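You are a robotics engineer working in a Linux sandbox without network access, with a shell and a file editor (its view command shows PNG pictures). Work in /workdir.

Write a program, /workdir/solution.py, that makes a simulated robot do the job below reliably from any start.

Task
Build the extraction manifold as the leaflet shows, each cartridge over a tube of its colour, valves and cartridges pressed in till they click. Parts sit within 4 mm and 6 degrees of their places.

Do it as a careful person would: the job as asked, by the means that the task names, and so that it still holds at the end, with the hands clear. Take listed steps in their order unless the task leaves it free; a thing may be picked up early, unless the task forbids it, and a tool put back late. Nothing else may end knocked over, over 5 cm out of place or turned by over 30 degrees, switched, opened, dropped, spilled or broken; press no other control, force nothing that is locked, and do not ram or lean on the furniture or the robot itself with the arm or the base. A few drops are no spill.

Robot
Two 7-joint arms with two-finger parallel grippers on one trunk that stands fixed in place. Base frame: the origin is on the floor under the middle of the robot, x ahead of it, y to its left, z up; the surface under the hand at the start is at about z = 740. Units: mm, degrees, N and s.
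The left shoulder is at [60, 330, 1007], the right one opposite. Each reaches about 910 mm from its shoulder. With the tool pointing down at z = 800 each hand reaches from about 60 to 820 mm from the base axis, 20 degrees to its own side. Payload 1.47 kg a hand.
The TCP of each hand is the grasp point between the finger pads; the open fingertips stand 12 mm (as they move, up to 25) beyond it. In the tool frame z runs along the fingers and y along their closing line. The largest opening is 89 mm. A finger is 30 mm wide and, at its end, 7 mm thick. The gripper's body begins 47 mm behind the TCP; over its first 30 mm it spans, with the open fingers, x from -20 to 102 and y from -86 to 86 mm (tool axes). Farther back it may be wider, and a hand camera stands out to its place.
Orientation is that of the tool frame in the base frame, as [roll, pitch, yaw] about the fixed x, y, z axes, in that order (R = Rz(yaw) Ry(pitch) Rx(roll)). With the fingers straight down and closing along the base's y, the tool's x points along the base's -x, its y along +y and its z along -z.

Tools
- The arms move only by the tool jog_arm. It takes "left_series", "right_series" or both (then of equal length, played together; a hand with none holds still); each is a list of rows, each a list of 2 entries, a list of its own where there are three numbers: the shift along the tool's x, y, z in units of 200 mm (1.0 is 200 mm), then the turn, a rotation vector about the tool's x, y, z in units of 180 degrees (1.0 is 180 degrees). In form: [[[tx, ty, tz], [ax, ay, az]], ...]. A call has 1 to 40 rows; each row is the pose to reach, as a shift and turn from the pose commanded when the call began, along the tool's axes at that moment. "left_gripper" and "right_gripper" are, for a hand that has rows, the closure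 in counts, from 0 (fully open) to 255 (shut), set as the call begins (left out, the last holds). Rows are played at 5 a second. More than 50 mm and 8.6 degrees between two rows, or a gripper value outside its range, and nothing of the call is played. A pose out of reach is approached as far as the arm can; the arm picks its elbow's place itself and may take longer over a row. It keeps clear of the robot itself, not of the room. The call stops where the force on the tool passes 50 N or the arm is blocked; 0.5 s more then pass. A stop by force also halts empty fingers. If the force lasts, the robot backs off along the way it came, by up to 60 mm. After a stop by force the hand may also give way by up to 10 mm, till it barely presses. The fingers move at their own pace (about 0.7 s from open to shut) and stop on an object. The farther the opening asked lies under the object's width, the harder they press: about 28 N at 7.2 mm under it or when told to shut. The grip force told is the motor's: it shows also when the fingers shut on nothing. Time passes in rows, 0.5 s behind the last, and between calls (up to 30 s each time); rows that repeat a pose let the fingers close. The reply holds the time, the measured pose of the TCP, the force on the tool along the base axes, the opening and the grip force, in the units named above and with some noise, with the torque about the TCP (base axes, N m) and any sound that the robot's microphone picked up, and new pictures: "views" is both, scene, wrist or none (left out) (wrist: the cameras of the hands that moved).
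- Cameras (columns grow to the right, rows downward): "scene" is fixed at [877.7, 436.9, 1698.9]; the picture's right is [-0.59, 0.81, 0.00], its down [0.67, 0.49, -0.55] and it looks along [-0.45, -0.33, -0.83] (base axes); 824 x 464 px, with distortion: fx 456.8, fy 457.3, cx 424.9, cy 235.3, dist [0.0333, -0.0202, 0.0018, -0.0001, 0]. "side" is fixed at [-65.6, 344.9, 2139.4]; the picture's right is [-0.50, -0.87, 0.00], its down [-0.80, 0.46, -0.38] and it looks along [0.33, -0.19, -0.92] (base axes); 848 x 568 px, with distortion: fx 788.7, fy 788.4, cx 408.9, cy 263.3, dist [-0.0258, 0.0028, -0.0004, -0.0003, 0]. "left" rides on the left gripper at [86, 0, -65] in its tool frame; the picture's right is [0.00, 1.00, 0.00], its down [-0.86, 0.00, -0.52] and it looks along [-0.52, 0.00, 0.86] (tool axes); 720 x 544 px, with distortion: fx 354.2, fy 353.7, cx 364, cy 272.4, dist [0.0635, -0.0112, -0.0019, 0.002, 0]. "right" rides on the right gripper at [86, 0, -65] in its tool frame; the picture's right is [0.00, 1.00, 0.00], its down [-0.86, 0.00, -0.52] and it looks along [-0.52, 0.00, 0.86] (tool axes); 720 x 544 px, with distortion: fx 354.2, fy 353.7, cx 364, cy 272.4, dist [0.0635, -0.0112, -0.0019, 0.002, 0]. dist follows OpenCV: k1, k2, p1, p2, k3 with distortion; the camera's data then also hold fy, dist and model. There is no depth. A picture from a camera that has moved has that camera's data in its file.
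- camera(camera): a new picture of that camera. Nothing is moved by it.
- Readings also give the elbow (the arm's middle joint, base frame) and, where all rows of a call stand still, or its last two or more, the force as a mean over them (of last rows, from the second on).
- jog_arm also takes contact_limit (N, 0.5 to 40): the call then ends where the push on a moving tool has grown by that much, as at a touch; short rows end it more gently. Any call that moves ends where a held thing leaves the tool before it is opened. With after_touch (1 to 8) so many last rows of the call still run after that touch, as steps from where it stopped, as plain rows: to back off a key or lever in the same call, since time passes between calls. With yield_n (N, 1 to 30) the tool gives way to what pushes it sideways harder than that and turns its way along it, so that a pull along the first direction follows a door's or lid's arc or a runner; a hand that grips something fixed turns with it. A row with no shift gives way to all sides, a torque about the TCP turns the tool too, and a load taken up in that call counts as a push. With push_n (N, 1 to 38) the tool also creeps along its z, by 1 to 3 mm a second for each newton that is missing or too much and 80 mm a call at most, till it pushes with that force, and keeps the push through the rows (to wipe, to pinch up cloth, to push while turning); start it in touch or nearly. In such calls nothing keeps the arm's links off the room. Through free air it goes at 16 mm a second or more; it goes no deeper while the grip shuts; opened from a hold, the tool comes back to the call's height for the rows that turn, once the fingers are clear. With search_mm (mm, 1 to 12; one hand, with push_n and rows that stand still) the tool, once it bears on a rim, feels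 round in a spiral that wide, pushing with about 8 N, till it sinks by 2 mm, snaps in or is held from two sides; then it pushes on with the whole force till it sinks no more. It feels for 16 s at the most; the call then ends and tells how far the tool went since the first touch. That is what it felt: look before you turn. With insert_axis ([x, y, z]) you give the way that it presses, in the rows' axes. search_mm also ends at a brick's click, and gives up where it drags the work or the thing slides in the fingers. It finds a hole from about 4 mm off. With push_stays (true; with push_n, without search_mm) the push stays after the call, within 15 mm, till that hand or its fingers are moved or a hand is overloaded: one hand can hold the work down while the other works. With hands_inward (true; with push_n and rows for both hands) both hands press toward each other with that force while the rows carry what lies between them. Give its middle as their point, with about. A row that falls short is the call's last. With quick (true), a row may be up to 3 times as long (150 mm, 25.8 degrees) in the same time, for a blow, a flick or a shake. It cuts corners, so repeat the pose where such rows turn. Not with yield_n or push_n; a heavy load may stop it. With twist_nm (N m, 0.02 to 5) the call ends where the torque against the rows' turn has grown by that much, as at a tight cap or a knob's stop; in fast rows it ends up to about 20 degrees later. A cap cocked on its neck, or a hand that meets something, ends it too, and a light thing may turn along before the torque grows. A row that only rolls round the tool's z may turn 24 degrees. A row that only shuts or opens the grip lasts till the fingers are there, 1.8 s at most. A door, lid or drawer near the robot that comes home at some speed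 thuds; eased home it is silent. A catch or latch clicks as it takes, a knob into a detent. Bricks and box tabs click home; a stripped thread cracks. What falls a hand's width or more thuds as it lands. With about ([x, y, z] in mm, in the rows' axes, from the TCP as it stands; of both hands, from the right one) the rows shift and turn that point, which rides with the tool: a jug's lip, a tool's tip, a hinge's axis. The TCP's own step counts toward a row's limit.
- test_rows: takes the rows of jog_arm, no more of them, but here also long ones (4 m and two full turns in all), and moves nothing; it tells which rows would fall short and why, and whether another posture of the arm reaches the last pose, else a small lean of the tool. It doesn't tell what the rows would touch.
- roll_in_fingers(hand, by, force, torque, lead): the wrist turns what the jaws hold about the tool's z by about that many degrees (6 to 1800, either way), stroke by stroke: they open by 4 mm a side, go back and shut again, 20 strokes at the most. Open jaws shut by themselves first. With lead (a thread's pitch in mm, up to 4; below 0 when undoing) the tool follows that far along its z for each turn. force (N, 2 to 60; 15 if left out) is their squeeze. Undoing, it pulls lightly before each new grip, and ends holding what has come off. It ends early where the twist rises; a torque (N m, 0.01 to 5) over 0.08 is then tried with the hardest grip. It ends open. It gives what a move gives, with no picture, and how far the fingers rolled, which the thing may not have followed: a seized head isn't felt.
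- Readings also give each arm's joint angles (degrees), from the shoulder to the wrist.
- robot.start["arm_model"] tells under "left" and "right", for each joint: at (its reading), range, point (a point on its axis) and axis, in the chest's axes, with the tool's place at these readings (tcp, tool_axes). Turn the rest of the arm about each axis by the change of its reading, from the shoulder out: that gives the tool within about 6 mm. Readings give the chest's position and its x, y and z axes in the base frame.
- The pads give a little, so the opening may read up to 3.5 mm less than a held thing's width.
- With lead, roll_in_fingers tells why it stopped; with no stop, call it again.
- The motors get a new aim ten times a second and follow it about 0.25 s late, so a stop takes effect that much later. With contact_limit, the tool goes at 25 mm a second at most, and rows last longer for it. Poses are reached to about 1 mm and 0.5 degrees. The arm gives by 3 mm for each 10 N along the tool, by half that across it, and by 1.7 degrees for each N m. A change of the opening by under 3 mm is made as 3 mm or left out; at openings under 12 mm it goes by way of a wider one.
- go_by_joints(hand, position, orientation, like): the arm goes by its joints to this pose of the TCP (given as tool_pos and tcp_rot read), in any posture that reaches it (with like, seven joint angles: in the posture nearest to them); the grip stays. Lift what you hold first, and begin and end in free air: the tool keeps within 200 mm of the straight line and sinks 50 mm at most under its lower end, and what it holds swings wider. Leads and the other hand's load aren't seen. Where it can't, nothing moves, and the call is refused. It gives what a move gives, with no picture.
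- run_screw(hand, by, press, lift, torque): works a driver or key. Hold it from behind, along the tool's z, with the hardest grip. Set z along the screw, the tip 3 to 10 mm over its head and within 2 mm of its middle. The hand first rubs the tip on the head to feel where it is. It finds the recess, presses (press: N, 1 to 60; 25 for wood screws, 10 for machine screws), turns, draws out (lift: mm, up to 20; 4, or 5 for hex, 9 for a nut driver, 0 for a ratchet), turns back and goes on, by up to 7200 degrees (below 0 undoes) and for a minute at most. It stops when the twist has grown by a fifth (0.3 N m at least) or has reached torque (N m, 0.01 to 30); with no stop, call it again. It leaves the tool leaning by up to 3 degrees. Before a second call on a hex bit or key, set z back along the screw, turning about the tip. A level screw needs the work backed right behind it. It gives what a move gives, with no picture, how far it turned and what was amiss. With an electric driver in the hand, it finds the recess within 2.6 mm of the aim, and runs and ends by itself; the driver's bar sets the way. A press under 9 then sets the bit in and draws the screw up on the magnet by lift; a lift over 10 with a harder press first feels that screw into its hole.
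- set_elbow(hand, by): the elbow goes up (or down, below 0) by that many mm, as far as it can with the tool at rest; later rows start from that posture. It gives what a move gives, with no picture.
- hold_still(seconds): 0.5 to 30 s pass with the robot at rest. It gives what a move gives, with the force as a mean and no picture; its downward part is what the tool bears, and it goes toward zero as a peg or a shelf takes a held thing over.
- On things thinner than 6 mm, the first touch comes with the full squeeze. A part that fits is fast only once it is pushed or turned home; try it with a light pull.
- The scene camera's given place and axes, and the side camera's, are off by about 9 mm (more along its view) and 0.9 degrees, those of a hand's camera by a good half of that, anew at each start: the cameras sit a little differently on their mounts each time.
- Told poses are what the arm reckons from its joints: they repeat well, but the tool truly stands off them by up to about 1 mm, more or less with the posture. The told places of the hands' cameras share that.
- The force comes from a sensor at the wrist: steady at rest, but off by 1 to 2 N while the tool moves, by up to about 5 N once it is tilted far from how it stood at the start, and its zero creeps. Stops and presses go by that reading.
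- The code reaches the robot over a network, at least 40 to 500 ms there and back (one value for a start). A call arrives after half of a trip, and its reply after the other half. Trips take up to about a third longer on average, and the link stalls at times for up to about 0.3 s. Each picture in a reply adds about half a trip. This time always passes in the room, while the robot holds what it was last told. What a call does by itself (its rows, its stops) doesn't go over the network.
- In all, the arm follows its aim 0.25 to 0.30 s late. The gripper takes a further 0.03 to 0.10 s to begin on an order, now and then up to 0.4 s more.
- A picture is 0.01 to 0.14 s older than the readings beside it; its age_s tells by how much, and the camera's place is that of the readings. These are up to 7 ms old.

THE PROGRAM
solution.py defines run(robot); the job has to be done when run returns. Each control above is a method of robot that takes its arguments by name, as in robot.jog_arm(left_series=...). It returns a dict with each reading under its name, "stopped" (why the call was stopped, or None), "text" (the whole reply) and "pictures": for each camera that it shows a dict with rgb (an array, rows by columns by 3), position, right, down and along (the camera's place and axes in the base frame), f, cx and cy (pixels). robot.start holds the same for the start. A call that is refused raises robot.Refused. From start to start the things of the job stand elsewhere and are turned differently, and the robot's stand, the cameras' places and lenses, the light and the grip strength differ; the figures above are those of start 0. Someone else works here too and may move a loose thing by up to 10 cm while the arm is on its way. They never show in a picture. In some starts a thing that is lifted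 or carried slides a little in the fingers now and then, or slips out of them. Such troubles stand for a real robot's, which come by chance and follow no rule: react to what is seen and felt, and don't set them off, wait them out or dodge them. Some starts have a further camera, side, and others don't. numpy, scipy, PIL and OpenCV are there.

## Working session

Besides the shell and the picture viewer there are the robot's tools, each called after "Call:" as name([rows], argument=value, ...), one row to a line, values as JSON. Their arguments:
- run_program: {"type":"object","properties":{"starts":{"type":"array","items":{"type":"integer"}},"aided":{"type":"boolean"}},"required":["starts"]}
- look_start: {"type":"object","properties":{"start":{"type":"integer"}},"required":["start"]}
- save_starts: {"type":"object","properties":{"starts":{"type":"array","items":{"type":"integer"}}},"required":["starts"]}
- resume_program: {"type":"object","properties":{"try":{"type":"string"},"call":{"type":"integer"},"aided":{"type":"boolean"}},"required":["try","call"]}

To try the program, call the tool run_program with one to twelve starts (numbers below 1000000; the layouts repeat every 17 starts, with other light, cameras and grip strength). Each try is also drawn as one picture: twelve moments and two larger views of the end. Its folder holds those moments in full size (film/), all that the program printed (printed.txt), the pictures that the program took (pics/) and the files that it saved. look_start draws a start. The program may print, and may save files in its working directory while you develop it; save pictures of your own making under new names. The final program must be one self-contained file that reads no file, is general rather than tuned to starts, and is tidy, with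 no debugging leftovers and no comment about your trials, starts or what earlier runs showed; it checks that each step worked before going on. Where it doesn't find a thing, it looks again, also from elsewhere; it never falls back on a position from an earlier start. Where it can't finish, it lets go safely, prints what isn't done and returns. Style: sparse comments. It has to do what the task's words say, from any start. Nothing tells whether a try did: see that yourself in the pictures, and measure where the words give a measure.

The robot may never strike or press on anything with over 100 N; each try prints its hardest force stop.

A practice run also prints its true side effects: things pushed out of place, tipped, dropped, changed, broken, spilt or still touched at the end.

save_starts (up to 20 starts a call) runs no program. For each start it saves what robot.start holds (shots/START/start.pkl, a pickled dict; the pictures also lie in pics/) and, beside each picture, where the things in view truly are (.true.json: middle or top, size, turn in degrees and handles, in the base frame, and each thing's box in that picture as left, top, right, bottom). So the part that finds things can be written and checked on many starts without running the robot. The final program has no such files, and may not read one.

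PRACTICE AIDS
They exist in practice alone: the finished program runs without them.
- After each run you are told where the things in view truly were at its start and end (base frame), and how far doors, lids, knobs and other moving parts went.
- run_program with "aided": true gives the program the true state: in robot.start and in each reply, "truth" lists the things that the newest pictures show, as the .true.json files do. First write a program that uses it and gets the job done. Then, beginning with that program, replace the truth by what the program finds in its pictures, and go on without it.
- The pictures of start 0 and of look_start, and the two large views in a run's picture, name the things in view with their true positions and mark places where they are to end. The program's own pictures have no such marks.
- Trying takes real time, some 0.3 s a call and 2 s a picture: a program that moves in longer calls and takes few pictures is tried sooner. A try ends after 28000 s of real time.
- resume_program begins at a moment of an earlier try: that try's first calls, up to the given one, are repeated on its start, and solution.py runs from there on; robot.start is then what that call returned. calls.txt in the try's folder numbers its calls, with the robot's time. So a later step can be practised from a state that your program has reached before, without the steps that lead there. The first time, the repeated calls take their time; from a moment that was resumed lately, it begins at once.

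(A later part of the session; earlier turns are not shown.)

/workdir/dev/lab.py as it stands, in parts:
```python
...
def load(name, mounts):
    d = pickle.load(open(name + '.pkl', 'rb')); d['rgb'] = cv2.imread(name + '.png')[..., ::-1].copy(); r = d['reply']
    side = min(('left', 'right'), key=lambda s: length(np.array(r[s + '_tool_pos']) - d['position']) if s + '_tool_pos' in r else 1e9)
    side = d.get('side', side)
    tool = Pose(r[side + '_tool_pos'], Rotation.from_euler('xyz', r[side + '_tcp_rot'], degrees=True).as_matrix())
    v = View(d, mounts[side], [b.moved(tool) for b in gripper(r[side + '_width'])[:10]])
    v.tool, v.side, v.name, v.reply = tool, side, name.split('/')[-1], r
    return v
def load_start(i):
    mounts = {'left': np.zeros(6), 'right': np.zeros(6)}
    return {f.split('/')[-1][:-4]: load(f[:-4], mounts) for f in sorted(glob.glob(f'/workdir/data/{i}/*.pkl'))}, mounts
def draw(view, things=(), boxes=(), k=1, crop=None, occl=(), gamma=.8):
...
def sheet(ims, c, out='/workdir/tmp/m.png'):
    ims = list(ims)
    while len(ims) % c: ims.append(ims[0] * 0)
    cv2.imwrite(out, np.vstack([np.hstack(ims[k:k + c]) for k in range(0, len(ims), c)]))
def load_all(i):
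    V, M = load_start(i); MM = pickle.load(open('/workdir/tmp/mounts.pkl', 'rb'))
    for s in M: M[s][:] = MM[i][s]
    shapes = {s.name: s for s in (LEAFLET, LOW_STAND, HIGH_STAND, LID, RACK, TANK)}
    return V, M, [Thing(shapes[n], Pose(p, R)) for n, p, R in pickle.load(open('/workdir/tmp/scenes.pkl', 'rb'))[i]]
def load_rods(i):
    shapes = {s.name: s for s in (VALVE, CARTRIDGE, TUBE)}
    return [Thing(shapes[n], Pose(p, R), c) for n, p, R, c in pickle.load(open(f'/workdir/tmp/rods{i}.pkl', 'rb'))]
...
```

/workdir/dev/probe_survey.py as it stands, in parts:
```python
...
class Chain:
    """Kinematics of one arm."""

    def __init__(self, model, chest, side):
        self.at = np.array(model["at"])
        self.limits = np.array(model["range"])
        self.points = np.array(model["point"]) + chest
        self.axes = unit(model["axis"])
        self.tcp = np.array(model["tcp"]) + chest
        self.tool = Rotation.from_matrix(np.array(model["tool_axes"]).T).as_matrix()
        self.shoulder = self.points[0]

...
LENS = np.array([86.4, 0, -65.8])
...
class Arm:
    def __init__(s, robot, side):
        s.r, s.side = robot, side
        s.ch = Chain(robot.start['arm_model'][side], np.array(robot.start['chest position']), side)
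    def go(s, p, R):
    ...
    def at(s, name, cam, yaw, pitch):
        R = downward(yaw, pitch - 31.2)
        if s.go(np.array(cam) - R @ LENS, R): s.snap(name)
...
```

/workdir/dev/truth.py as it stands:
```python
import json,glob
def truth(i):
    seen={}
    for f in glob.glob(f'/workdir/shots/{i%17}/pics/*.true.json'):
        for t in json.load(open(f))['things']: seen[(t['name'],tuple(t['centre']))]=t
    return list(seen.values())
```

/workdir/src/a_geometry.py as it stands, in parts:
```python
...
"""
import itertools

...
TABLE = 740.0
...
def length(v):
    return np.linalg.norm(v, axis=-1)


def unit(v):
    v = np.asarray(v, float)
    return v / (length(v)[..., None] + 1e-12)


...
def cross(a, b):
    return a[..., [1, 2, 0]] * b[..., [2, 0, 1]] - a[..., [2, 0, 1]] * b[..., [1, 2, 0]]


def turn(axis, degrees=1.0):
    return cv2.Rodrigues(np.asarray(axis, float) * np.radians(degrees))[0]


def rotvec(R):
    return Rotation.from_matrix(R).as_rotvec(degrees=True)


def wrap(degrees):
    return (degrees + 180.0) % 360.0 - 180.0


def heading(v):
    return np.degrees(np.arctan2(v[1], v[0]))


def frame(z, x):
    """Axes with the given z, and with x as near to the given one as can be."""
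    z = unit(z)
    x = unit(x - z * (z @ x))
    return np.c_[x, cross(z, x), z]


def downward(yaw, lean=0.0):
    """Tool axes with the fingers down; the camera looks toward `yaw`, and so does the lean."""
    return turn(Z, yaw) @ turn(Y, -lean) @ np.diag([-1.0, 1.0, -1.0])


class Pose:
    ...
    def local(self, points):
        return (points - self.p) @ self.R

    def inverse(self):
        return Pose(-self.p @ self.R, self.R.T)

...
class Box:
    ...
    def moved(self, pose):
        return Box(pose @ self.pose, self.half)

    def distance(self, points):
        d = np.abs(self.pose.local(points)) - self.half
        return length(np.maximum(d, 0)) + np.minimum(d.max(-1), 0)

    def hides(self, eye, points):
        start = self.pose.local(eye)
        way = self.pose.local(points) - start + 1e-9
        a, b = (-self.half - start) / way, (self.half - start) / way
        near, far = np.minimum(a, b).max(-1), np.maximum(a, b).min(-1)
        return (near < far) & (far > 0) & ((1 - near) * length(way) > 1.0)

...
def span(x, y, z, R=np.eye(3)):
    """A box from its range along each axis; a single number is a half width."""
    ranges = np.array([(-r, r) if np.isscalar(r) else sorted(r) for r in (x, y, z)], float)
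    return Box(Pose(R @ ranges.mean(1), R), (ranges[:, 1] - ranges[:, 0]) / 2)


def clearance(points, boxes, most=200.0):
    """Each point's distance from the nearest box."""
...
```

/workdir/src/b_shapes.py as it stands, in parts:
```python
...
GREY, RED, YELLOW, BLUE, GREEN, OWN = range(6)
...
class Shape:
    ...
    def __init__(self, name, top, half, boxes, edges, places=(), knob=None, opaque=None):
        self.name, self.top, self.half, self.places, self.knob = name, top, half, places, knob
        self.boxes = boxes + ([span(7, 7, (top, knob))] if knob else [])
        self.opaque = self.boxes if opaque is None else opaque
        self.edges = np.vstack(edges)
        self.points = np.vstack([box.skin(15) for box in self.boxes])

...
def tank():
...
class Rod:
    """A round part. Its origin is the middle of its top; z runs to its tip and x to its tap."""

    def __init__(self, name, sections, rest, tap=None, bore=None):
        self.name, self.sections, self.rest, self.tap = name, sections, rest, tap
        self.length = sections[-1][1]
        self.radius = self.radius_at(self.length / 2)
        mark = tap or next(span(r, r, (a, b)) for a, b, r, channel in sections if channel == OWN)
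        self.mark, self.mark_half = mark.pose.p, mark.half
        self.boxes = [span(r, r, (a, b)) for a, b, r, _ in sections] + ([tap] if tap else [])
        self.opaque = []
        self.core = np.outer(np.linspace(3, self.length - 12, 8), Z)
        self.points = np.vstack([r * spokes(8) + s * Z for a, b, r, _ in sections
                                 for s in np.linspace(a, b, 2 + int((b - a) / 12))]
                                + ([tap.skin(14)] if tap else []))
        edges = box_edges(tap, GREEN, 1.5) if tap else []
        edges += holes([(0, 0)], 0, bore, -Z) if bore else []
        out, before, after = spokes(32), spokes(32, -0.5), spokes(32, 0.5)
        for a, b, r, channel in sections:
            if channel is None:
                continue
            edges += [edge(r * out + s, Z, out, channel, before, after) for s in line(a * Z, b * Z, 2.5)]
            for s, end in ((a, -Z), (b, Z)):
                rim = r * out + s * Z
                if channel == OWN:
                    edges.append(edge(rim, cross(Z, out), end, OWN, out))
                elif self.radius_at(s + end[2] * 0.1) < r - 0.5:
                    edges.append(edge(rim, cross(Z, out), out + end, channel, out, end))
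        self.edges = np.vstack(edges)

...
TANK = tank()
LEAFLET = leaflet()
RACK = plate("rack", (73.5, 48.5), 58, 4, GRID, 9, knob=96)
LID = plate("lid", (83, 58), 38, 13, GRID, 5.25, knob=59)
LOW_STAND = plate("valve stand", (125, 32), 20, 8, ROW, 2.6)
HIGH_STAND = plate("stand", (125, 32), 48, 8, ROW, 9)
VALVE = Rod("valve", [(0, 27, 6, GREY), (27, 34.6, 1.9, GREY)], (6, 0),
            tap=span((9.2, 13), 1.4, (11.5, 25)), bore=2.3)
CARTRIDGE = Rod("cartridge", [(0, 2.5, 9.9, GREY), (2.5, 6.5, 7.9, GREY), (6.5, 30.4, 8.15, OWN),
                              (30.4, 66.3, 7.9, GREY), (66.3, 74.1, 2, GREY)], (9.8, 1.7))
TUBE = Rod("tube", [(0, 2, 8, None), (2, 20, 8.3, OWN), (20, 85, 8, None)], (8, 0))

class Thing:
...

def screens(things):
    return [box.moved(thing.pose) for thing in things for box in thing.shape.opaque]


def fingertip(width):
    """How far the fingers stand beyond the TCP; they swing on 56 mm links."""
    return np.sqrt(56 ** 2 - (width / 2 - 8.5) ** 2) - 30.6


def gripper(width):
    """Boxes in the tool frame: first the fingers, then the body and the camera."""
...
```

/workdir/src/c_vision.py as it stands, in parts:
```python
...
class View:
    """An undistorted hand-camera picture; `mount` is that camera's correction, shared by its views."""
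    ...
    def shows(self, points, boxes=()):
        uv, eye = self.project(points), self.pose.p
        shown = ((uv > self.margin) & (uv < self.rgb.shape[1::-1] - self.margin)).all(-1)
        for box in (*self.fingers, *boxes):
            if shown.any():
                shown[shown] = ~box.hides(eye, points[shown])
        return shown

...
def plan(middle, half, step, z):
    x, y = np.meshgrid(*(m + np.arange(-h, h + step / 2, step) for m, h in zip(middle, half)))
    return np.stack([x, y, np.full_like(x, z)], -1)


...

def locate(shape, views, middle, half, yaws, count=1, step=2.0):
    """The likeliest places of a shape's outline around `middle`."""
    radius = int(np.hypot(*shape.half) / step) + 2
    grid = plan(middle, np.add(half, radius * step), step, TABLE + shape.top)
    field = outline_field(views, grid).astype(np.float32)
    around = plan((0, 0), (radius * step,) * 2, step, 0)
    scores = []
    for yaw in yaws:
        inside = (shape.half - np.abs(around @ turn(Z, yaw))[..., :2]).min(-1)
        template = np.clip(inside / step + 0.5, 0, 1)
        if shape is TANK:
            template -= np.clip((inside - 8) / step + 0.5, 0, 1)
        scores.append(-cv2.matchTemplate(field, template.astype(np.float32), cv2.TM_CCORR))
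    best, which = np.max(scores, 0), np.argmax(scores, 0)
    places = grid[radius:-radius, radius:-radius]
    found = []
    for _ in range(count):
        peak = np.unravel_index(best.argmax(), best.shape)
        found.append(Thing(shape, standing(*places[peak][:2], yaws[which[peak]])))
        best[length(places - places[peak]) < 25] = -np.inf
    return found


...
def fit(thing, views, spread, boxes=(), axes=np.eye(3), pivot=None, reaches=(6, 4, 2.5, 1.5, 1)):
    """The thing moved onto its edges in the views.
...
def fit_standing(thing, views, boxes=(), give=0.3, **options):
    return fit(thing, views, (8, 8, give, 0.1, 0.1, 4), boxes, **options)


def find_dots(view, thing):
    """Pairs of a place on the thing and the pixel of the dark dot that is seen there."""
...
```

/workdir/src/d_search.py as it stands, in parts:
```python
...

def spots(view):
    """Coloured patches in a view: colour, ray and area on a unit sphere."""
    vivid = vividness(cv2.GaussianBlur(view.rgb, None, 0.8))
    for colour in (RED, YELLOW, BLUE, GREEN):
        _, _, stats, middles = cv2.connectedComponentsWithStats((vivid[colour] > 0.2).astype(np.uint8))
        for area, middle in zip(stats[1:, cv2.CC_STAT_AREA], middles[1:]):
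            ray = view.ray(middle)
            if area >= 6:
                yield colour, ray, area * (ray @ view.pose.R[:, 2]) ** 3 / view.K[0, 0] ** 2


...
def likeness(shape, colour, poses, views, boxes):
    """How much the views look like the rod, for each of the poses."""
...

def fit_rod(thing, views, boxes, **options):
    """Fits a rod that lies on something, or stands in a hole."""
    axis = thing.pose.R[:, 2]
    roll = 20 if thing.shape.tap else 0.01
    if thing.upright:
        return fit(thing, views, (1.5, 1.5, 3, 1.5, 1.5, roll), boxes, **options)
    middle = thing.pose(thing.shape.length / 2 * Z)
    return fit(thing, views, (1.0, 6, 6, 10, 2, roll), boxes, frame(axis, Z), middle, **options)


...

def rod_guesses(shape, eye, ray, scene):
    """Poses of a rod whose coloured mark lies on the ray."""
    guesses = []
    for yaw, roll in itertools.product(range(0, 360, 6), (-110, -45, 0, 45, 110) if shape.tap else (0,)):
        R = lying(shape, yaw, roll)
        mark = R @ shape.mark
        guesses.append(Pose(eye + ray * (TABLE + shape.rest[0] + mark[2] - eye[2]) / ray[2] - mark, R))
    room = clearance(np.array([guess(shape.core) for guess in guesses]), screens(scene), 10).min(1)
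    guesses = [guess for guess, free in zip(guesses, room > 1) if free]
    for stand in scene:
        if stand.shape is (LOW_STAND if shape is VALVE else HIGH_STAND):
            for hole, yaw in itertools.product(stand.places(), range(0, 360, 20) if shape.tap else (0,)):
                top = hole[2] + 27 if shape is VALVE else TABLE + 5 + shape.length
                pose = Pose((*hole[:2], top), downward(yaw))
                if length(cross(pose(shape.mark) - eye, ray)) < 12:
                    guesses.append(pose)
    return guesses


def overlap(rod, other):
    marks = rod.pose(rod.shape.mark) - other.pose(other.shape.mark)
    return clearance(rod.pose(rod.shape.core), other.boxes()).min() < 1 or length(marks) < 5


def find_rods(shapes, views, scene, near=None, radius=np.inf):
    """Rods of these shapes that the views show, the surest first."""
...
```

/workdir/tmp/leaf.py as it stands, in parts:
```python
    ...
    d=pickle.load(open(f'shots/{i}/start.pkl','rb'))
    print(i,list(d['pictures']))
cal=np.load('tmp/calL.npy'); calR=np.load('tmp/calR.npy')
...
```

```bash
cd /workdir && df -h . | tail -1; du -sh runs; ls runs/014_start9/pics | head -6; head -5 runs/014_start9/calls.txt | cut -c1-250; grep -h -o "stopped in[^]]*" runs/*/printed.txt | cut -c1-260 | sort | uniq -c | sort -rn | head -5
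cat > src/e_arm.py <<'EOF'
# ---------------------------------------------------------------- arms

CLUTTER = span(2000, 2000, (0, TABLE + 115))
GIVE_ALONG, GIVE_ACROSS, GIVE_OUTWARD = 0.3, 0.15, 0.2


class Setback(Exception):
    """A step that did not work out and may be tried again."""


class Chain:
    """Kinematics of one arm."""

    def __init__(self, model, chest):
        self.at, self.limits = np.array(model["at"]), np.array(model["range"])
        self.points, self.axes = chest(model["point"]), unit(model["axis"]) @ chest.R.T
        self.tool = chest @ Pose(model["tcp"], Rotation.from_matrix(np.array(model["tool_axes"]).T).as_matrix())
        self.shoulder = self.points[0]

    def forward(self, q):
        R, t = np.eye(3), np.zeros(3)
        points, axes = np.zeros((2, 7, 3))
        for i in range(7):
            points[i], axes[i] = R @ self.points[i] + t, R @ self.axes[i]
            R = R @ turn(self.axes[i], q[i] - self.at[i])
            t = points[i] - R @ self.points[i]
        return Pose(t, R) @ self.tool, points, axes

    def solve(self, pose, q):
        """Joint angles near q, with the same swivel, that are well within their limits; or None."""
        q, free = np.array(q, float), [0, 1, 3, 4, 5, 6]
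        for _ in range(25):
            tool, points, axes = self.forward(q)
            error = np.r_[pose.p - tool.p, 200 * np.radians(rotvec(pose.R @ tool.R.T))]
            if length(error) < 0.1:
                q[6] = wrap(q[6])
                margin = np.minimum(q - self.limits[:, 0], self.limits[:, 1] - q).min()
                return q if margin > 8 and q[3] > 28 else None
            J = np.c_[cross(axes, tool.p - points), 200 * axes][free].T
            step = np.degrees(J.T @ np.linalg.solve(J @ J.T + 25 * np.eye(6), error))
            q[free] += step * min(1.0, 30 / np.abs(step).max())
        return None

    def postures(self, pose):
        """Elbow-up joint angles for a pose, the most upright first."""
        wrist = pose.p - 250 * pose.R[:, 2] - self.shoulder
        reach = np.hypot(*wrist[:2])
        for swivel in (0, 25, -25, 50, -50) if reach < 800 else ():
            q = np.array([heading(wrist) * self.axes[0, 2] - swivel, (reach - 480) / 4.5, swivel,
                          np.clip(225 - reach / 4, 45, 170), 0, 70, 0])
            twist = self.forward(q)[0].R.T @ pose.R
            q[6] = heading((twist[0, 0] + twist[1, 1], twist[1, 0] - twist[0, 1]))
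            q = self.solve(pose, q * np.r_[np.ones(6), np.sign(self.axes[6] @ self.tool.R[:, 2])])
            if q is not None:
                yield q

    def reaches(self, *poses):
        """Whether the poses can be reached one from the other."""
        return any(all(self.solve(pose, q) is not None for pose in poses[1:]) for q in self.postures(poses[0]))


@functools.lru_cache(None)
def gripper_skin(width):
    boxes = gripper(width)
    return np.vstack([box.skin(8) for box in boxes[:10]] + [box.skin(22) for box in boxes[10:]])


class Arm:
    """One arm with its camera. `load` is what it holds, in the tool frame."""

    def __init__(self, robot, side, bench):
        self.robot, self.side, self.bench = robot, side, bench
        chest = Pose(robot.start["chest position"], np.array(robot.start["chest axes"]).T)
        self.chain = Chain(robot.start["arm_model"][side], chest)
        self.sign = 1 if side == "left" else -1
        self.home = Pose((330, self.sign * 540, 1090), downward(self.sign * 120))
        self.mount, self.load, self.other = np.zeros(6), None, None
        self.read(robot.start)

    def read(self, reply):
        R = Rotation.from_euler("xyz", reply[f"{self.side}_tcp_rot"], degrees=True).as_matrix()
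        self.reply, self.pose = reply, Pose(reply[f"{self.side}_tool_pos"], R)
        self.width, self.force = reply[f"{self.side}_width"], np.array(reply[f"{self.side}_ft_force"])
        self.joints = np.array(reply[f"{self.side}_joint angles"])
        if self.load and self.width < 5:
            lost, self.load = self.load, None
            raise Setback(f"the {lost} slipped out of the {self.side} hand")

    def boxes(self):
        return [box.moved(self.pose) for box in gripper(self.width)]

    def held(self):
        return self.load.at(self.pose @ self.load.pose)

    def skin(self, width=None):
        points = gripper_skin(round(self.width if width is None else width))
        return np.vstack([points, self.load.pose(self.load.shape.points)]) if self.load else points

    def nudge(self, shift=0 * Z, twist=0 * Z, width=None, step=35.0, rest=0, **options):
        """Shifts and turns the aim in a straight line (base axes); tells whether the move was stopped."""
        count = int(max(1, np.ceil(length(shift) / step), np.ceil(length(twist) / 8)))
        rows = [[(shift @ self.pose.R * k / count / 200).tolist(), (twist @ self.pose.R * k / count / 180).tolist()]
                for k in range(1, count + 1)]
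        options[f"{self.side}_series"] = rows + rows[-1:] * rest
        if width is not None:
            options[f"{self.side}_gripper"] = int(np.clip(round((89.5 - width) / 0.353), 0, 255))
        self.read(self.robot.jog_arm(**options))
        return bool(self.reply["stopped"])

    def jog(self, pose, **options):
        stopped = self.nudge(pose.p - self.pose.p, rotvec(pose.R @ self.pose.R.T), **options)
        if "contact_limit" not in options and length(pose.p - self.pose.p) > 6:
            raise Setback(f"the {self.side} hand fell short of its aim")
        return stopped

    def feel(self, pose, limit=4.0):
        """Moves slowly toward a pose until it touches something; returns the way that is left."""
        self.jog(pose, step=max(4.0, length(pose.p - self.pose.p) / 38), contact_limit=limit)
        return length(pose.p - self.pose.p)

    def grip(self, thing, widths):
        self.nudge(width=0, rest=4)
        if not widths[0] < self.width < widths[1]:
            raise Setback(f"the {self.side} hand did not get hold of the {thing}")
        self.load = thing.at(self.pose.inverse() @ thing.pose)

    def open(self, width):
        self.load = None
        self.nudge(width=width, rest=2)

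    def look(self):
        self.nudge(views="wrist")
        return View(self.reply["pictures"][self.side], self.mount, self.boxes()[:10])

    def obstacles(self):
        return [CLUTTER, *self.bench.boxes(), *self.other.boxes()]

    def above(self, pose, width=None):
        """The lowest pose straight above this one that stands in free air."""
        points, boxes, rise = pose(self.skin(width)), [CLUTTER, *self.bench.boxes()], 0.0
        while (room := clearance(points + rise * Z, boxes, 30).min()) < 27 and rise < 400:
            rise += 29 - room
        return pose + rise * Z

    def rise(self):
        pose = self.above(self.pose)
        if pose.p[2] > self.pose.p[2] + 6:
            self.jog(pose)

    def sweeps_free(self, q0, q1):
        points, count = self.skin()[::3], 3 + int(np.abs(q1 - q0) @ (1.5, 1, 1, 1, 1, 1, 0.5) / 6)
        path = np.array([self.chain.forward(q)[0](points) for q in np.linspace(q0, q1, count)])
        room = clearance(path, self.obstacles(), 20).min(1)
        return room.min() > min(18, room[0] - 3, room[-1] - 3)

    def routes(self, goal):
        """Ways to the goal as lists of pose and joint angles, the most direct first."""
        low = min(self.pose.p[2], goal.p[2])
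        home = [(self.home, q) for q in itertools.islice(self.chain.postures(self.home), 1)]
        for detour, q, level in itertools.product(([], home), list(self.chain.postures(goal))[:3], (0, 40, 90, 150, 220)):
            up, down = ([(high, self.chain.solve(high, near))] if high.p[2] > pose.p[2] + 15 else []
                        for pose, near in ((self.pose, self.joints), (goal, q))
                        for high in [pose + (low + level - pose.p[2]) * Z])
            route = up + detour + down + [(goal, q)]
            joints = [self.joints] + [q for _, q in route]
            if all(q is not None for q in joints) and all(map(self.sweeps_free, joints, joints[1:])):
                yield route

    def travel(self, goal):
        """Goes to a pose in free air by the joints."""
        self.rise()
        for refusals in range(6):
            route = next(itertools.islice(self.routes(goal), refusals, None), None)
            if route is None:
                break
            try:
                for pose, q in route:
                    angles = Rotation.from_matrix(pose.R).as_euler("xyz", degrees=True)
                    self.read(self.robot.go_by_joints(hand=self.side, position=pose.p.tolist(),
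                                                      orientation=angles.tolist(), like=q.tolist()))
                    if length(pose.p - self.pose.p) > 6:
                        raise Setback(f"the {self.side} arm was stopped on its way")
                return
            except self.robot.Refused:
                continue
        raise Setback(f"the {self.side} arm has no free way")

    def park(self):
        if length(self.pose.p - self.home.p) > 10:
            self.travel(self.home)

    def viewpoints(self, points, distance, boxes):
        """Free poses that show the points, the clearest first."""
        middle = (points.min(0) + points.max(0)) / 2
        inward, options = heading(self.chain.shoulder - middle), []
        for farther, pitch, yaw in itertools.product((0, 50, 110), (0, 18, 36), range(-135, 136, 45)):
            R = downward(inward + yaw, pitch - LENS_TILT)
            eye = middle - (distance + farther) * (R @ LENS.R[:, 2])
            hidden = np.any([box.hides(eye, points) for box in (*boxes, span(1, 1, 1))], 0).mean()
            options.append((300 * hidden + farther + 0.1 * abs(yaw) + 0.5 * abs(pitch - 12), Pose(eye - R @ LENS.p, R)))
        for _, pose in sorted(options, key=lambda option: option[0]):
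            if clearance(pose(self.skin()), self.obstacles(), 30).min() > 22 and self.chain.reaches(pose):
                yield pose

    def views_of(self, points, distance=230, count=2, boxes=()):
        """Pictures of the points from different sides."""
        self.other.park()
        views, sights = [], []
        for pose in self.viewpoints(points, distance, boxes):
            sight = pose.R @ LENS.R[:, 2]
            if len(views) < count and all(sight @ other < 0.93 for other in sights):
                self.travel(pose)
                views.append(self.look())
                sights.append(sight)
            if len(views) == count:
                break
        return views
EOF
sed -i 's/^import itertools/import functools\nimport itertools/' src/a_geometry.py
```

```text
/dev/vda        252G  2.1G   80G   3% /
304M	runs
1 2.2 s go_by_joints
2 3.9 s jog_arm
3 10.9 s go_by_joints
4 11.9 s jog_arm
5 19.1 s go_by_joints
      4 stopped in row 11 (right hand): the force on the tool changed by as much as was asked; the commanded pose now lies on the row's line, as far along as the tool got ["stopped in row 11 (right hand): the force on the tool changed by as much as was asked; the comm
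      2 stopped in row 9 (right hand): the force on the tool changed by as much as was asked; the commanded pose now lies on the row's line, as far along as the tool got ["stopped in row 9 (right hand): the force on the tool changed by as much as was asked; the comman
      2 stopped in row 8 (left hand): the force on the tool changed by as much as was asked; the commanded pose now lies on the row's line, as far along as th"
      2 stopped in row 24 (right hand): the force on the tool changed by as much as was asked; the commanded pose now lies on the row's line, as far along as the tool got ["stopped in row 24 (right hand): the force on the tool changed by as much as was asked; the comm
      2 stopped in row 18 (left hand): the force on the tool changed by as much as was asked; the commanded pose now lies on the row's line, as far along as t"ls: cannot access 'runs/014_start9/pics': No such file or directory
```

```bash
cd /workdir && python3 - <<'EOF'
s=open('src/b_shapes.py').read()
s=s.replace("        self.opaque = []\n        self.core","        self.opaque = self.boxes\n        self.core")
s=s.replace('''    def __init__(self, name, sections, rest, tap=None, bore=None):
        self.name, self.sections, self.rest, self.tap = name, sections, rest, tap
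''','''    def __init__(self, name, sections, rest, across, depth, tap=None, bore=None):
        self.name, self.sections, self.tap = name, sections, tap
        self.rest, self.across, self.depth = rest, across, depth
''')
s=s.replace('''    """A round part. Its origin is the middle of its top; z runs to its tip and x to its tap."""
''','''    """A round part. Its origin is the middle of its top; z runs to its tip and x to its tap.

    `rest` is the height of its top and its slope when it lies. It is picked up `across` so far
    from its top, and held from above with the fingertips at `depth`.
    """
''')
s=s.replace('''(27, 34.6, 1.9, GREY)], (6, 0),
''','''(27, 34.6, 1.9, GREY)], (6, 0), 30, 10,
''').replace("(66.3, 74.1, 2, GREY)], (9.8, 1.7))","(66.3, 74.1, 2, GREY)], (9.8, 1.7), 48, 14)").replace("(20, 85, 8, None)], (8, 0))","(20, 85, 8, None)], (8, 0), 50, 22)")
s=s.replace('''    def boxes(self):
        return [box.moved(self.pose) for box in self.shape.boxes]
''','''    def boxes(self):
        return [box.moved(self.pose) for box in self.shape.boxes]

    def points(self):
        return self.pose(self.shape.points)
''')
s=s.replace('''def screens(things):''','''def solids(things):
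    return [box for thing in things for box in thing.boxes()]


def screens(things):''')
open('src/b_shapes.py','w').write(s)

s=open('src/c_vision.py').read()
s=s.replace("def locate(shape, views, middle, half, yaws, count=1, step=2.0):","def locate(shape, views, middle, half, yaws, count=1, floor=TABLE, step=2.0):")
s=s.replace("step, TABLE + shape.top)","step, floor + shape.top)").replace("yaws[which[peak]])))","yaws[which[peak]], floor)))")
open('src/c_vision.py','w').write(s)

s=open('src/d_search.py').read()
a=s.index('def spots(view)')
s='''# ---------------------------------------------------------------- search

def find_standing(shape, views, others, middle=(520, 110), half=(320, 540), last=None):
    """The best supported thing of that shape that stands clear of the others, or None."""
    yaws = np.arange(51.0, 130.0, 3.0) if shape is LEAFLET else np.arange(0.0, 180.0, 3.0)
    floor = last.pose.p[2] if last else TABLE
    best, bar = None, 0.45
    for guess in [last] * bool(last) + locate(shape, views, middle, half, yaws, 4, floor):
        if guess is not last and clearance(guess.pose(Z[None]), solids(others))[0] < 30:
            continue
        for flip in {TANK: (0, 180), LEAFLET: (180,)}.get(shape, (0,)) if guess is not last else (0,):
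            thing = fit_standing(guess.at(guess.pose @ Pose(R=turn(Z, flip))), views, screens(others),
                                 give=3 if shape is HIGH_STAND else 1)
            if thing.seen > 40 and thing.support > bar:
                best, bar = thing, thing.support + 0.1 * (guess is last)
    return best


def find_again(thing, views, others):
    """A standing thing at or near its last place, turned as little as its symmetry allows."""
    found = find_standing(thing.shape, views, others, thing.pose.p[:2], (120, 120), thing)
    if found and thing.shape is not TANK and abs(wrap(found.pose.yaw - thing.pose.yaw)) > 90:
        found.pose = found.pose @ Pose(R=turn(Z, 180))
    return found


def find_by_dots(shape, views):
    """A thing with dots, found in single views of a camera whose mount is not yet known."""
    sightings = [(len(find_dots(view, thing)) + thing.support, thing) for view in views
                 for guess in locate(shape, [view], (450, -50), (230, 300), np.arange(50, 131, 4), 4)
                 for thing in [fit_standing(guess, [view], give=3)]]
    score, thing = max(sightings, key=lambda sighting: sighting[0])
    return thing if score > 4 else None


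'''+s[a:]
a=s.index('def fit_rod('); b=s.index('def rod_guesses(')
s=s[:a]+'''def search(rod, views, boxes, axes, shifts, turns=((0,), (0,), (0,)), pivot=None):
    """The rod at the likeliest of its poses when shifted along, and turned about, `axes`."""
    pivot = rod.pose.p if pivot is None else pivot
    turned = [Pose(pivot, turn(axes @ angles)) @ (rod.pose + -pivot) for angles in itertools.product(*turns)]
    poses = [pose + axes @ shift for pose in turned for shift in itertools.product(*shifts)]
    scores = likeness(rod.shape, rod.colour, poses, views, boxes)
    best = poses[scores.argmax()]
    good = [pose for pose, score in zip(poses, scores) if score > scores.max() - 0.03 and np.trace(pose.R.T @ best.R) > 2.7]
    return rod.at(Pose(np.mean([pose.p for pose in good], 0),
                       Rotation.from_matrix([pose.R for pose in good]).mean().as_matrix()))


def settle(rod, views, boxes):
    """Fits a rod that lies, or stands in a hole; the support also tells how like the rod it looks."""
    roll, reaches = 20 if rod.shape.tap else 0.01, (4, 2.5, 1.5, 1)
    if rod.upright:
        rod = fit(rod, views, (1.5, 1.5, 3, 1.5, 1.5, roll), boxes, reaches=reaches)
    else:
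        axes, middle = frame(rod.pose.R[:, 2], Z), rod.pose(rod.shape.length / 2 * Z)
        rod = search(rod, views, boxes, axes, ((0,), (-3, 0, 3), range(-10, 11, 2)), ((-7, 0, 7), (0,), (0,)), middle)
        rod = fit(rod, views, (1, 6, 6, 10, 2, roll), boxes, axes, middle, reaches)
    score = likeness(rod.shape, rod.colour, [rod.pose], views, boxes)[0]
    rod.support = (rod.support + score) / 2 - 0.2 * (rod.shape is TUBE and not rod.upright)
    return rod


'''+s[b:]
open('src/d_search.py','w').write(s)
EOF
cat > src/f_bench.py <<'EOF'
# ---------------------------------------------------------------- the bench and the grasps

class Bench:
    """What is known of the things. `built` is the tank and all that has been added to it."""

    def __init__(self):
        self.standing, self.built, self.loose = [], [], []
        self.front = None

    def scene(self):
        return self.standing + self.built

    def boxes(self, but=None):
        return solids(thing for thing in self.scene() + self.loose if thing is not but)

    def get(self, shape):
        return next((thing for thing in self.scene() if thing.shape is shape), None)

    def remove(self, thing):
        for group in (self.standing, self.built, self.loose):
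            group[:] = [other for other in group if other is not thing]

    def update(self, thing, views):
        """Corrects the place of a standing thing; returns how far it has moved."""
        whole = thing in self.built
        others = [other for other in self.scene() if other is not thing
                  and not (whole and other in self.built[:self.built.index(thing)])]
        found = find_again(thing, views, [other for other in others if not (whole and other.shape in (RACK, TUBE))])
        if found is None:
            raise Setback(f"the {thing} is not to be seen")
        change = found.pose @ thing.pose.inverse()
        moved = length(change(thing.points()) - thing.points()).max()
        for part in self.built if whole else [thing]:
            part.pose = change @ part.pose
        return moved

    def update_manifold(self, views):
        lid = self.get(LID)
        return self.update(lid if lid in self.built else self.get(TANK), views)

    def update_loose(self, views, shapes, near, radius):
        found = find_rods(shapes, views, self.scene(), near, radius)
        self.loose = [old for old in self.loose if not any(overlap(old, new) or overlap(new, old) for new in found)] + found
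        return found

    def free_spots(self, near, room):
        """Bare places on the bench, the nearest first."""
        spots = plan((self.front + 190, 110), (190, 480), 20, TABLE).reshape(-1, 3)
        gaps = np.minimum(*(clearance(spots + height * Z, self.boxes()) for height in (5, 100)))
        spots, gaps = spots[gaps > room], gaps[gaps > room]
        return spots[np.argsort(length(spots - near) - 4 * np.minimum(gaps, room + 30))]


class Grasp:
    def __init__(self, arm, pose, opening, final):
        self.arm, self.pose, self.opening, self.final = arm, pose, round(opening), final

    def room(self, boxes):
        return clearance(self.pose(gripper_skin(self.opening)), boxes, 10).min()

    def reachable(self):
        return self.arm.chain.reaches(self.pose, self.arm.above(self.pose, self.opening))


def pinch(arm, rod, yaw, lean, aside, gap, final=False):
    """A grasp of a lying rod; `yaw` counts from its axis and `aside` from its middle."""
    yaw += heading(rod.pose.R[:, 2])
    R, ahead = downward(yaw, lean), turn(Z, yaw)[:, 0]
    middle = rod.pose(rod.shape.length / 2 * Z) + aside * ahead
    offsets = rod.points() - middle
    extent = offsets[np.abs(offsets @ ahead) < 20] @ R[:, 1]
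    tip = middle + R[:, 1] * (extent.max() + extent.min()) / 2 + ahead * np.clip(0.6 * lean, -12, 12)
    tip[2] = TABLE + 1.2 + 15 * abs(R[2, 0])
    shut = min(np.ptp(extent), rod.shape.length)
    return Grasp(arm, Pose(tip - fingertip(shut) * R[:, 2], R), np.ptp(extent) + 2 * gap, final)


def handover_pinch(arm, rod, gap):
    return pinch(arm, rod, 180, 0, rod.shape.length / 2 - rod.shape.across, gap, final=True)


def pinches(arm, rod):
    """All sorts of grasps of a lying rod, each with its cost."""
    for quarter, skew, lean, aside, gap in itertools.product(
            range(4), range(-40, 41, 8), (0, -15, 15, -30, 30), (0, -5, 5, -10, 10), (5, 2.5)):
        lengthwise = quarter % 2
        sway = rod.shape.length / 2 * abs(np.sin(np.radians(skew)))
        if not lengthwise or (abs(skew) < 30 and sway + abs(aside) < 13):
            cost = (0.15 * abs(skew)) ** 2 + 0.3 * abs(lean) + (0.4 + 0.3 * lengthwise) * abs(aside) + 3 * lengthwise + 5 - gap
            yield cost, (arm, rod, 90 * quarter + skew, lean, aside, gap)


def grasp_lying(rod, arms, bench):
    """The grasp for the handover if there is room for it, else the best grasp to fetch the rod out."""
    boxes = [box for box in bench.boxes(but=rod) if box.distance(rod.pose.p) < 330]
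    for arm, gap in itertools.product(arms, (8, 5)):
        grasp = handover_pinch(arm, rod, gap)
        if arm.side == "right" and grasp.room(boxes) > 2 and grasp.reachable():
            return grasp
    best, least, beyond = None, np.inf, set()
    options = [(cost + 0.01 * length(rod.pose.p - arm.chain.shoulder), terms) for arm in arms for cost, terms in pinches(arm, rod)]
    for cost, terms in sorted(options, key=lambda option: option[0]):
        if cost > least:
            break
        grasp = pinch(*terms)
        if grasp.opening > 88 or terms[:4] in beyond:
            continue
        room = grasp.room(boxes)
        cost += 8 * max(0.0, 3 - room)
        if room > -1 and cost < least:
            if grasp.reachable():
                best, least = grasp, cost
            else:
                beyond.add(terms[:4])
    return best


def grasp_upright(rod, arms, bench):
    """A grasp from above, by the first of the arms that reaches."""
    for arm in arms:
        yaws = ([rod.pose.yaw + 180] if rod.shape.tap and arm.side == "left" else
                heading(arm.chain.shoulder - rod.pose.p) + np.array([0, 45, -45, 90, -90]))
        for yaw in yaws:
            pose = Pose(rod.pose.p + (fingertip(16) - rod.shape.depth) * Z, downward(yaw))
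            grasp = Grasp(arm, pose, 2 * rod.shape.radius + 14, arm.side == "left")
            if grasp.room(bench.boxes(but=rod)) > 2 and grasp.reachable():
                return grasp
    return None
EOF
cat > dev/fake.py <<'EOF'
class FakeRobot:
    class Refused(Exception): pass
    def __init__(s, i): s.start = pickle.load(open(f'/workdir/shots/{i}/start.pkl', 'rb'))
def fake_world(i):
    V, M, S = load_all(i); b = Bench(); r = FakeRobot(i)
    b.standing = [t for t in S if t.shape in (LOW_STAND, HIGH_STAND, LEAFLET)]; tank = next(t for t in S if t.shape is TANK)
    b.built = [tank, Thing(LID, tank.pose + 88 * Z)]; b.loose = [t for t in load_rods(i) if t.shape is not TUBE]; b.front = b.get(LOW_STAND).pose.p[0] - 40
    L, R = Arm(r, 'left', b), Arm(r, 'right', b); L.other, R.other = R, L
    return b, L, R
EOF
cat > tmp/t8.py <<'EOF'
exec(open('/workdir/dev/lab.py').read()); exec(open('/workdir/dev/fake.py').read())
for i in map(int,sys.argv[1:]):
    b,L,R=fake_world(i); out=[]; nf=0
    for rod in sorted(b.loose,key=lambda t:t.shape is not VALVE):
        t0=time.time()
        g=(grasp_upright if rod.upright else grasp_lying)(rod,[L,R],b)
        c=rod.pose(rod.shape.length/2*Z)[:2].round().astype(int)
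        if g is None: out.append(f'NONE {rod} {c}')
        elif not g.final:
            yaw=wrap(heading(-g.pose.R[:,0])-heading(rod.pose.R[:,2])); lean=np.degrees(np.arccos(-g.pose.R[2,2]))
            out.append(f'{rod.shape.name[0]}{c} {g.arm.side[0]} y{yaw:.0f} l{lean:.0f} o{g.opening} r{g.room(b.boxes(but=rod)):.1f} {time.time()-t0:.0f}s')
        else: nf+=1
        b.remove(rod)
    print(i,nf,' | '.join(out),flush=True)
EOF
cat > tmp/t2.py <<'EOF'
exec(open('/workdir/dev/lab.py').read())
MM=pickle.load(open('/workdir/tmp/mounts.pkl','rb')); out={}
for i in range(17):
    t0=time.time(); V,M=load_start(i); T=truth(i)
    for s in M: M[s][:]=MM[i][s]
    sv=[v for n,v in V.items() if n[1]!='c']; allv=list(V.values())
    S=[]; msg=''
    for shape in (LOW_STAND,HIGH_STAND,HIGH_STAND,LID,RACK,TANK,LEAFLET):
        t=find_standing(shape,sv,S,*(((760,200),(140,330)) if shape is LEAFLET else ()))
        if t is None: msg+=f' NO {shape.name}'; continue
        S.append(t); msg+=f' {shape.name[:4]} {t.support:.2f}'
        tr=[k for k in T if shape.name in k['name']]
        if tr:
            c=t.pose((0,-15,0)) if shape is TANK else t.pose.p
            dy=wrap(t.pose.yaw-tr[0]['yaw']) if shape is TANK else wrap(2*(t.pose.yaw-tr[0]['yaw']))/2
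            msg+='(%.1f %.1f %.1f %.1f)'%(*(c[:2]-tr[0]['centre'][:2]),t.pose.p[2]-740,dy)
        if shape is LEAFLET: msg+=' %.0f %.0f %.0f'%(*t.pose.p[:2],t.pose.yaw)
    out[i]=[(t.shape.name,t.pose.p,t.pose.R) for t in S]
    print(i,msg,round(time.time()-t0,1),flush=True)
pickle.dump(out,open('/workdir/tmp/scenes.pkl','wb'))
EOF
python3 tmp/t2.py; (python3 tmp/t8.py 0 1 2 3 4 5 6 7 8 > tmp/o1.txt &  python3 tmp/t8.py 9 10 11 12 13 14 15 16 > tmp/o2.txt; wait); cat tmp/o1.txt tmp/o2.txt
```

```text
0  valv 0.96 stan 0.82 stan 0.66 lid 0.92(-0.3 0.2 0.4 0.1) rack 0.86(0.5 -0.2 -0.0 -0.4) tank 0.80(-0.4 -0.4 0.1 -0.4) leaf 0.79 705 236 -90 16.9
1  valv 0.85 stan 0.72 stan 0.67 lid 0.99(-0.6 0.0 1.7 -0.4) rack 0.74(-0.8 -0.1 0.3 -0.1) tank 0.87(-0.2 0.3 0.9 0.2) leaf 0.75 724 147 -90 16.1
2  valv 0.92 stan 0.81 stan 0.65 lid 0.92(-1.0 -0.1 1.0 -0.4) rack 0.89(-0.8 0.1 0.2 0.1) tank 0.80(-0.8 0.2 0.0 0.0) leaf 0.76 703 108 -88 18.1
3  valv 0.86 stan 0.77 stan 0.70 lid 1.00(-0.1 -1.6 1.3 -0.4) rack 0.83(-0.7 -0.6 0.2 0.2) tank 0.88(-0.3 -0.6 0.2 0.4) leaf 0.82 762 122 -88 16.4
4  valv 0.90 stan 0.81 stan 0.70 lid 0.99(-0.8 -0.1 1.8 0.0) rack 0.88(-0.5 1.5 0.0 -0.4) tank 0.89(-0.6 0.1 0.1 0.2) leaf 0.83 750 179 -93 16.5
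5  valv 0.76 stan 0.90 stan 0.75 lid 0.99(-0.3 -0.8 1.0 -0.3) rack 0.90(-0.2 0.3 -0.2 0.6) tank 0.81(0.5 -0.2 0.1 0.3) leaf 0.89 794 329 -90 16.0
6  valv 0.71 stan 0.80 stan 0.72 lid 0.98(0.1 -0.7 1.9 -0.5) rack 0.83(-0.2 -0.3 0.4 0.2) tank 0.60(-0.1 -0.1 0.6 0.4) leaf 0.75 810 291 -79 15.7
7  valv 0.76 stan 0.90 stan 0.74 lid 1.00(-0.7 -0.9 1.8 -0.3) rack 0.93(-1.2 -1.2 0.0 -0.5) tank 0.88(-1.4 -0.8 0.5 0.3) leaf 0.87 819 235 -91 16.4
8  valv 0.77 stan 0.91 stan 0.68 lid 0.97(0.1 -0.1 1.6 -0.5) rack 0.91(0.2 -0.1 0.3 0.3) tank 0.86(0.6 -0.2 0.6 0.3) leaf 0.87 828 161 -87 16.0
9  valv 0.94 stan 0.74 stan 0.66 lid 0.97(1.9 -0.6 0.5 0.2) rack 0.80(1.2 -0.6 -0.9 -0.5) tank 0.90(0.4 -0.0 -0.9 0.2) leaf 0.82 701 303 -80 14.3
10  valv 0.89 stan 0.78 stan 0.70 lid 0.94(-0.2 1.0 0.7 -0.3) rack 0.83(-0.1 1.8 -0.0 -0.3) tank 0.76(-0.4 0.4 0.1 0.1) leaf 0.82 743 324 -102 15.2
11  valv 0.97 stan 0.77 stan 0.75 lid 1.00(-1.1 -0.7 1.4 0.1) rack 0.85(-0.8 0.1 0.1 0.2) tank 0.72(-0.9 -0.3 0.2 0.6) leaf 0.82 679 371 -87 15.5
12  valv 0.76 stan 0.88 stan 0.74 lid 0.92(-0.9 -0.2 1.6 0.0) rack 0.89(-1.1 -0.1 -0.0 0.2) tank 0.83(-0.8 -0.5 0.4 0.3) leaf 0.86 791 148 -88 13.8
13  valv 0.96 stan 0.78 stan 0.70 lid 0.99(-0.4 -0.5 1.4 0.0) rack 0.83(-0.7 -0.4 0.3 -0.2) tank 0.87(-0.5 0.0 0.4 0.1) leaf 0.75 709 143 -82 12.7
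14  valv 0.78 stan 0.90 stan 0.72 lid 0.98(0.1 -1.3 1.3 -0.4) rack 0.92(-0.0 -0.6 -0.2 -0.4) tank 0.85(0.6 -1.3 0.7 -0.1) leaf 0.87 819 164 -95 12.8
15  valv 0.91 stan 0.83 stan 0.71 lid 0.95(1.3 0.3 0.7 0.1) rack 0.91(1.2 0.4 -0.1 0.3) tank 0.88(0.9 -0.5 0.6 -0.5) leaf 0.79 768 176 -96 13.0
16  valv 0.90 stan 0.71 stan 0.65 lid 0.92(-0.1 0.6 0.7 0.5) rack 0.77(-0.3 0.2 -0.2 0.1) tank 0.81(-0.0 0.5 -0.0 -0.2) leaf 0.77 745 193 -92 12.6
0 6 v[391 -88] r y90 l0 o45 r6.4 0s | v[495 150] l y-180 l15 o26 r4.3 1s | v[ 502 -170] r y0 l0 o26 r4.4 0s | c[ 760 -123] r y90 l15 o84 r10.0 1s | c[477  63] l y0 l0 o26 r4.2 0s | c[409 146] l y0 l0 o26 r10.0 0s
1 5 v[658 235] l y-180 l0 o26 r10.0 0s | v[435   9] l y90 l0 o45 r6.9 0s | c[657  54] l y0 l0 o26 r10.0 0s | c[322 139] l y90 l30 o85 r10.0 1s | c[ 779 -138] r y0 l15 o26 r10.0 0s | c[ 495 -340] r y0 l0 o26 r10.0 0s | NONE blue cartridge [498  65]
2 11 c[386 -26] r y106 l0 o85 r3.8 0s
3 8 v[ 415 -271] r y0 l0 o28 r10.0 0s | v[625 148] l y0 l0 o26 r10.0 0s | v[536 242] l y-8 l15 o28 r6.5 0s | c[640 236] l y0 l0 o26 r10.0 0s
4 5 v[368 127] l y172 l15 o28 r5.0 0s | v[ 431 -208] r y0 l0 o26 r10.0 0s | v[527 269] l y0 l0 o26 r3.6 0s | v[427 -40] r y98 l0 o45 r5.3 1s | c[504 346] l y0 l0 o26 r6.6 0s | c[671 138] l y0 l0 o26 r10.0 0s | c[634 293] l y0 l0 o26 r10.0 0s
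5 4 v[ 480 -101] r y82 l0 o45 r4.0 0s | v[477  41] l y106 l15 o45 r3.7 3s | v[686 201] l y0 l0 o29 r5.1 0s | v[437 171] l y0 l15 o28 r8.7 0s | v[717 353] l y0 l0 o26 r10.0 0s | c[606 109] l y90 l0 o84 r10.0 0s | c[645 322] l y0 l0 o26 r9.4 0s | c[650 244] l y0 l0 o26 r10.0 0s
6 4 v[ 356 -140] r y0 l0 o28 r10.0 0s | v[339 274] l y0 l15 o26 r4.4 0s | v[350 211] l y8 l30 o30 r3.8 1s | c[706 160] l y0 l0 o26 r10.0 0s | c[350 142] l y8 l30 o31 r10.0 1s | c[614 186] l y0 l0 o26 r10.0 0s | c[463  79] l y0 l15 o26 r4.0 0s | c[708 262] l y0 l0 o26 r10.0 0s
7 5 v[483  22] l y-32 l0 o35 r3.3 5s | v[414 232] l y-172 l0 o30 r4.4 0s | v[465 310] l y0 l0 o26 r4.9 0s | v[ 482 -152] r y98 l0 o45 r3.0 1s | v[754  73] l y0 l15 o26 r6.8 0s | c[ 780 -156] r y0 l15 o26 r3.1 0s | c[801 -67] r y0 l30 o26 r10.0 1s
8 5 v[ 394 -158] r y90 l0 o45 r3.4 0s | v[477   6] r y0 l0 o26 r3.3 0s | v[368 106] l y90 l15 o45 r6.7 0s | v[426  35] l y0 l0 o28 r9.6 0s | c[ 786 -116] r y90 l15 o84 r10.0 1s | c[732 -67] r y-8 l15 o31 r4.5 1s | c[668 193] l y0 l0 o26 r10.0 0s
9 7 v[578 177] l y0 l0 o29 r10.0 0s | v[678  38] l y0 l0 o26 r3.8 0s | v[ 392 -110] r y0 l0 o29 r4.0 0s | c[393  22] l y106 l0 o84 r5.3 0s | c[229   2] l y0 l0 o26 r10.0 0s
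10 7 v[673 -24] r y98 l0 o45 r6.8 0s | v[550 -51] r y-8 l0 o28 r3.5 0s | c[539  24] l y90 l0 o84 r3.9 1s | c[449  54] l y82 l0 o85 r4.2 0s | c[753 -18] r y0 l15 o26 r10.0 1s
11 7 v[409 190] l y0 l0 o26 r10.0 0s | v[383   4] r y-8 l15 o23 r0.4 4s | v[380 365] l y0 l0 o26 r10.0 0s | c[ 360 -176] r y0 l0 o26 r10.0 0s | c[507 107] l y98 l0 o85 r5.1 0s
12 6 v[ 473 -326] r y0 l0 o28 r3.6 0s | v[439  36] l y0 l30 o28 r3.9 1s | c[ 591 -293] r y82 l0 o85 r6.1 0s | c[745 -11] l y-180 l15 o26 r5.9 1s | c[ 796 -325] r y0 l15 o26 r10.0 0s | c[ 833 -137] r y90 l30 o84 r9.7 1s
13 6 v[ 269 -251] l y0 l0 o28 r10.0 0s | v[297  14] l y0 l0 o26 r5.8 0s | v[367 196] l y8 l0 o30 r10.0 0s | v[ 542 -296] r y82 l0 o45 r6.3 0s | c[ 437 -318] r y0 l0 o26 r10.0 0s | c[ 492 -138] r y98 l0 o85 r2.3 1s
14 6 v[ 485 -158] r y-16 l0 o32 r3.0 0s | c[730  69] l y0 l15 o26 r7.5 1s | c[ 792 -103] r y-180 l15 o26 r2.8 1s | c[491  79] l y90 l0 o84 r10.0 0s | c[741 -76] r y-8 l15 o31 r4.2 1s | c[712 -12] r y0 l15 o26 r3.5 0s
15 7 v[433 -44] r y-66 l15 o45 r1.2 5s | v[676 265] l y90 l0 o45 r4.9 0s | c[ 455 -140] r y98 l0 o85 r4.7 0s | c[683  29] l y0 l0 o26 r5.9 0s | c[793 -96] r y90 l30 o85 r10.0 1s
16 6 v[408  16] l y-8 l15 o28 r2.8 1s | v[657 138] l y0 l0 o26 r10.0 0s | v[508  14] r y-8 l0 o28 r4.3 0s | v[ 432 -174] r y114 l0 o45 r4.5 3s | c[ 560 -188] r y98 l0 o85 r1.8 1s | c[ 767 -146] r y90 l15 o85 r10.0 1s
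```

```bash
cd /workdir && cat > tmp/t9.py <<'EOF'
exec(open('/workdir/dev/lab.py').read())
i,x,y=map(int,sys.argv[1].split(',')); V,M,S=load_all(i); F=load_rods(i); B=screens(S); c=np.array([x,y,748.])
vs=sorted([v for v in V.values() if v.shows(c+np.array([[0,0,0],[20,0,0],[-20,0,0],[0,20,0],[0,-20,0]]),B).any()],key=lambda v:length(v.pose.p-c))[:3]
sheet([draw(v,[t for t in F if length(t.pose.p-c)<80],boxes=[b for b in solids(S) if b.distance(c)<60],k=520/(300*354/length(v.pose.p-c)),crop=(c,520),occl=B) for v in vs],3)
EOF
python3 tmp/t9.py 1,498,65
```

```text
(no output)
```

View /workdir/tmp/m.png

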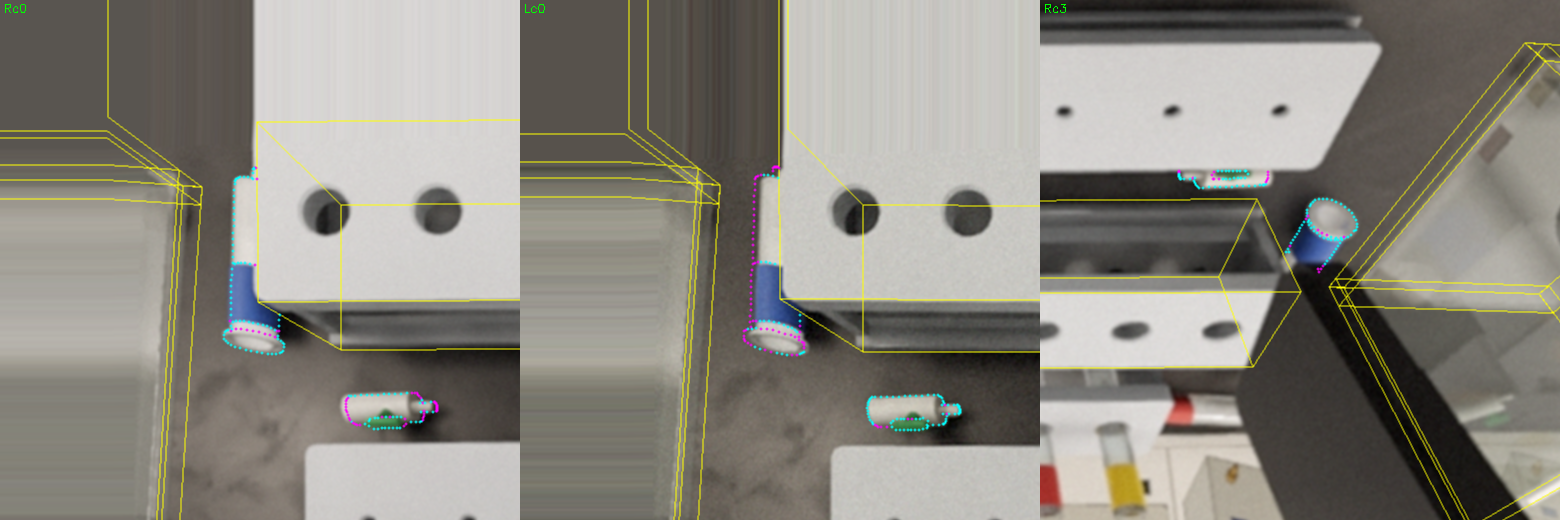

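```bash
cd /workdir && cat > tmp/t10.py <<'EOF'
exec(open('/workdir/dev/lab.py').read())
M={'left':np.zeros(6),'right':np.zeros(6)}; MM=pickle.load(open('/workdir/tmp/mounts.pkl','rb'))
for s in M: M[s][:]=MM[0][s]
ims=[]
for n,side in (('010_start0/h1','left'),('010_start0/h1r','right'),('010_start0/h2','left'),('010_start0/h3r','right')):
    d=pickle.load(open(f'runs/{n}.pkl','rb')); d['rgb']=cv2.imread(f'runs/{n}.png')[...,::-1].copy(); r=d['reply']
    v=View(d,M[side],[]); v.name=n; o='left' if side=='right' else 'right'
    tool=Pose(r[o+'_tool_pos'], Rotation.from_euler('xyz', r[o+'_tcp_rot'], degrees=True).as_matrix())
    bs=[b.moved(tool) for b in gripper(r[o+'_width'])]
    ims.append(draw(v,boxes=[b for b in bs if (v.pose.local(b.skin(999))[:,2]>20).all()],gamma=.6))
sheet(ims,2)
EOF
python3 tmp/t10.py
```

```text
(no output)
```

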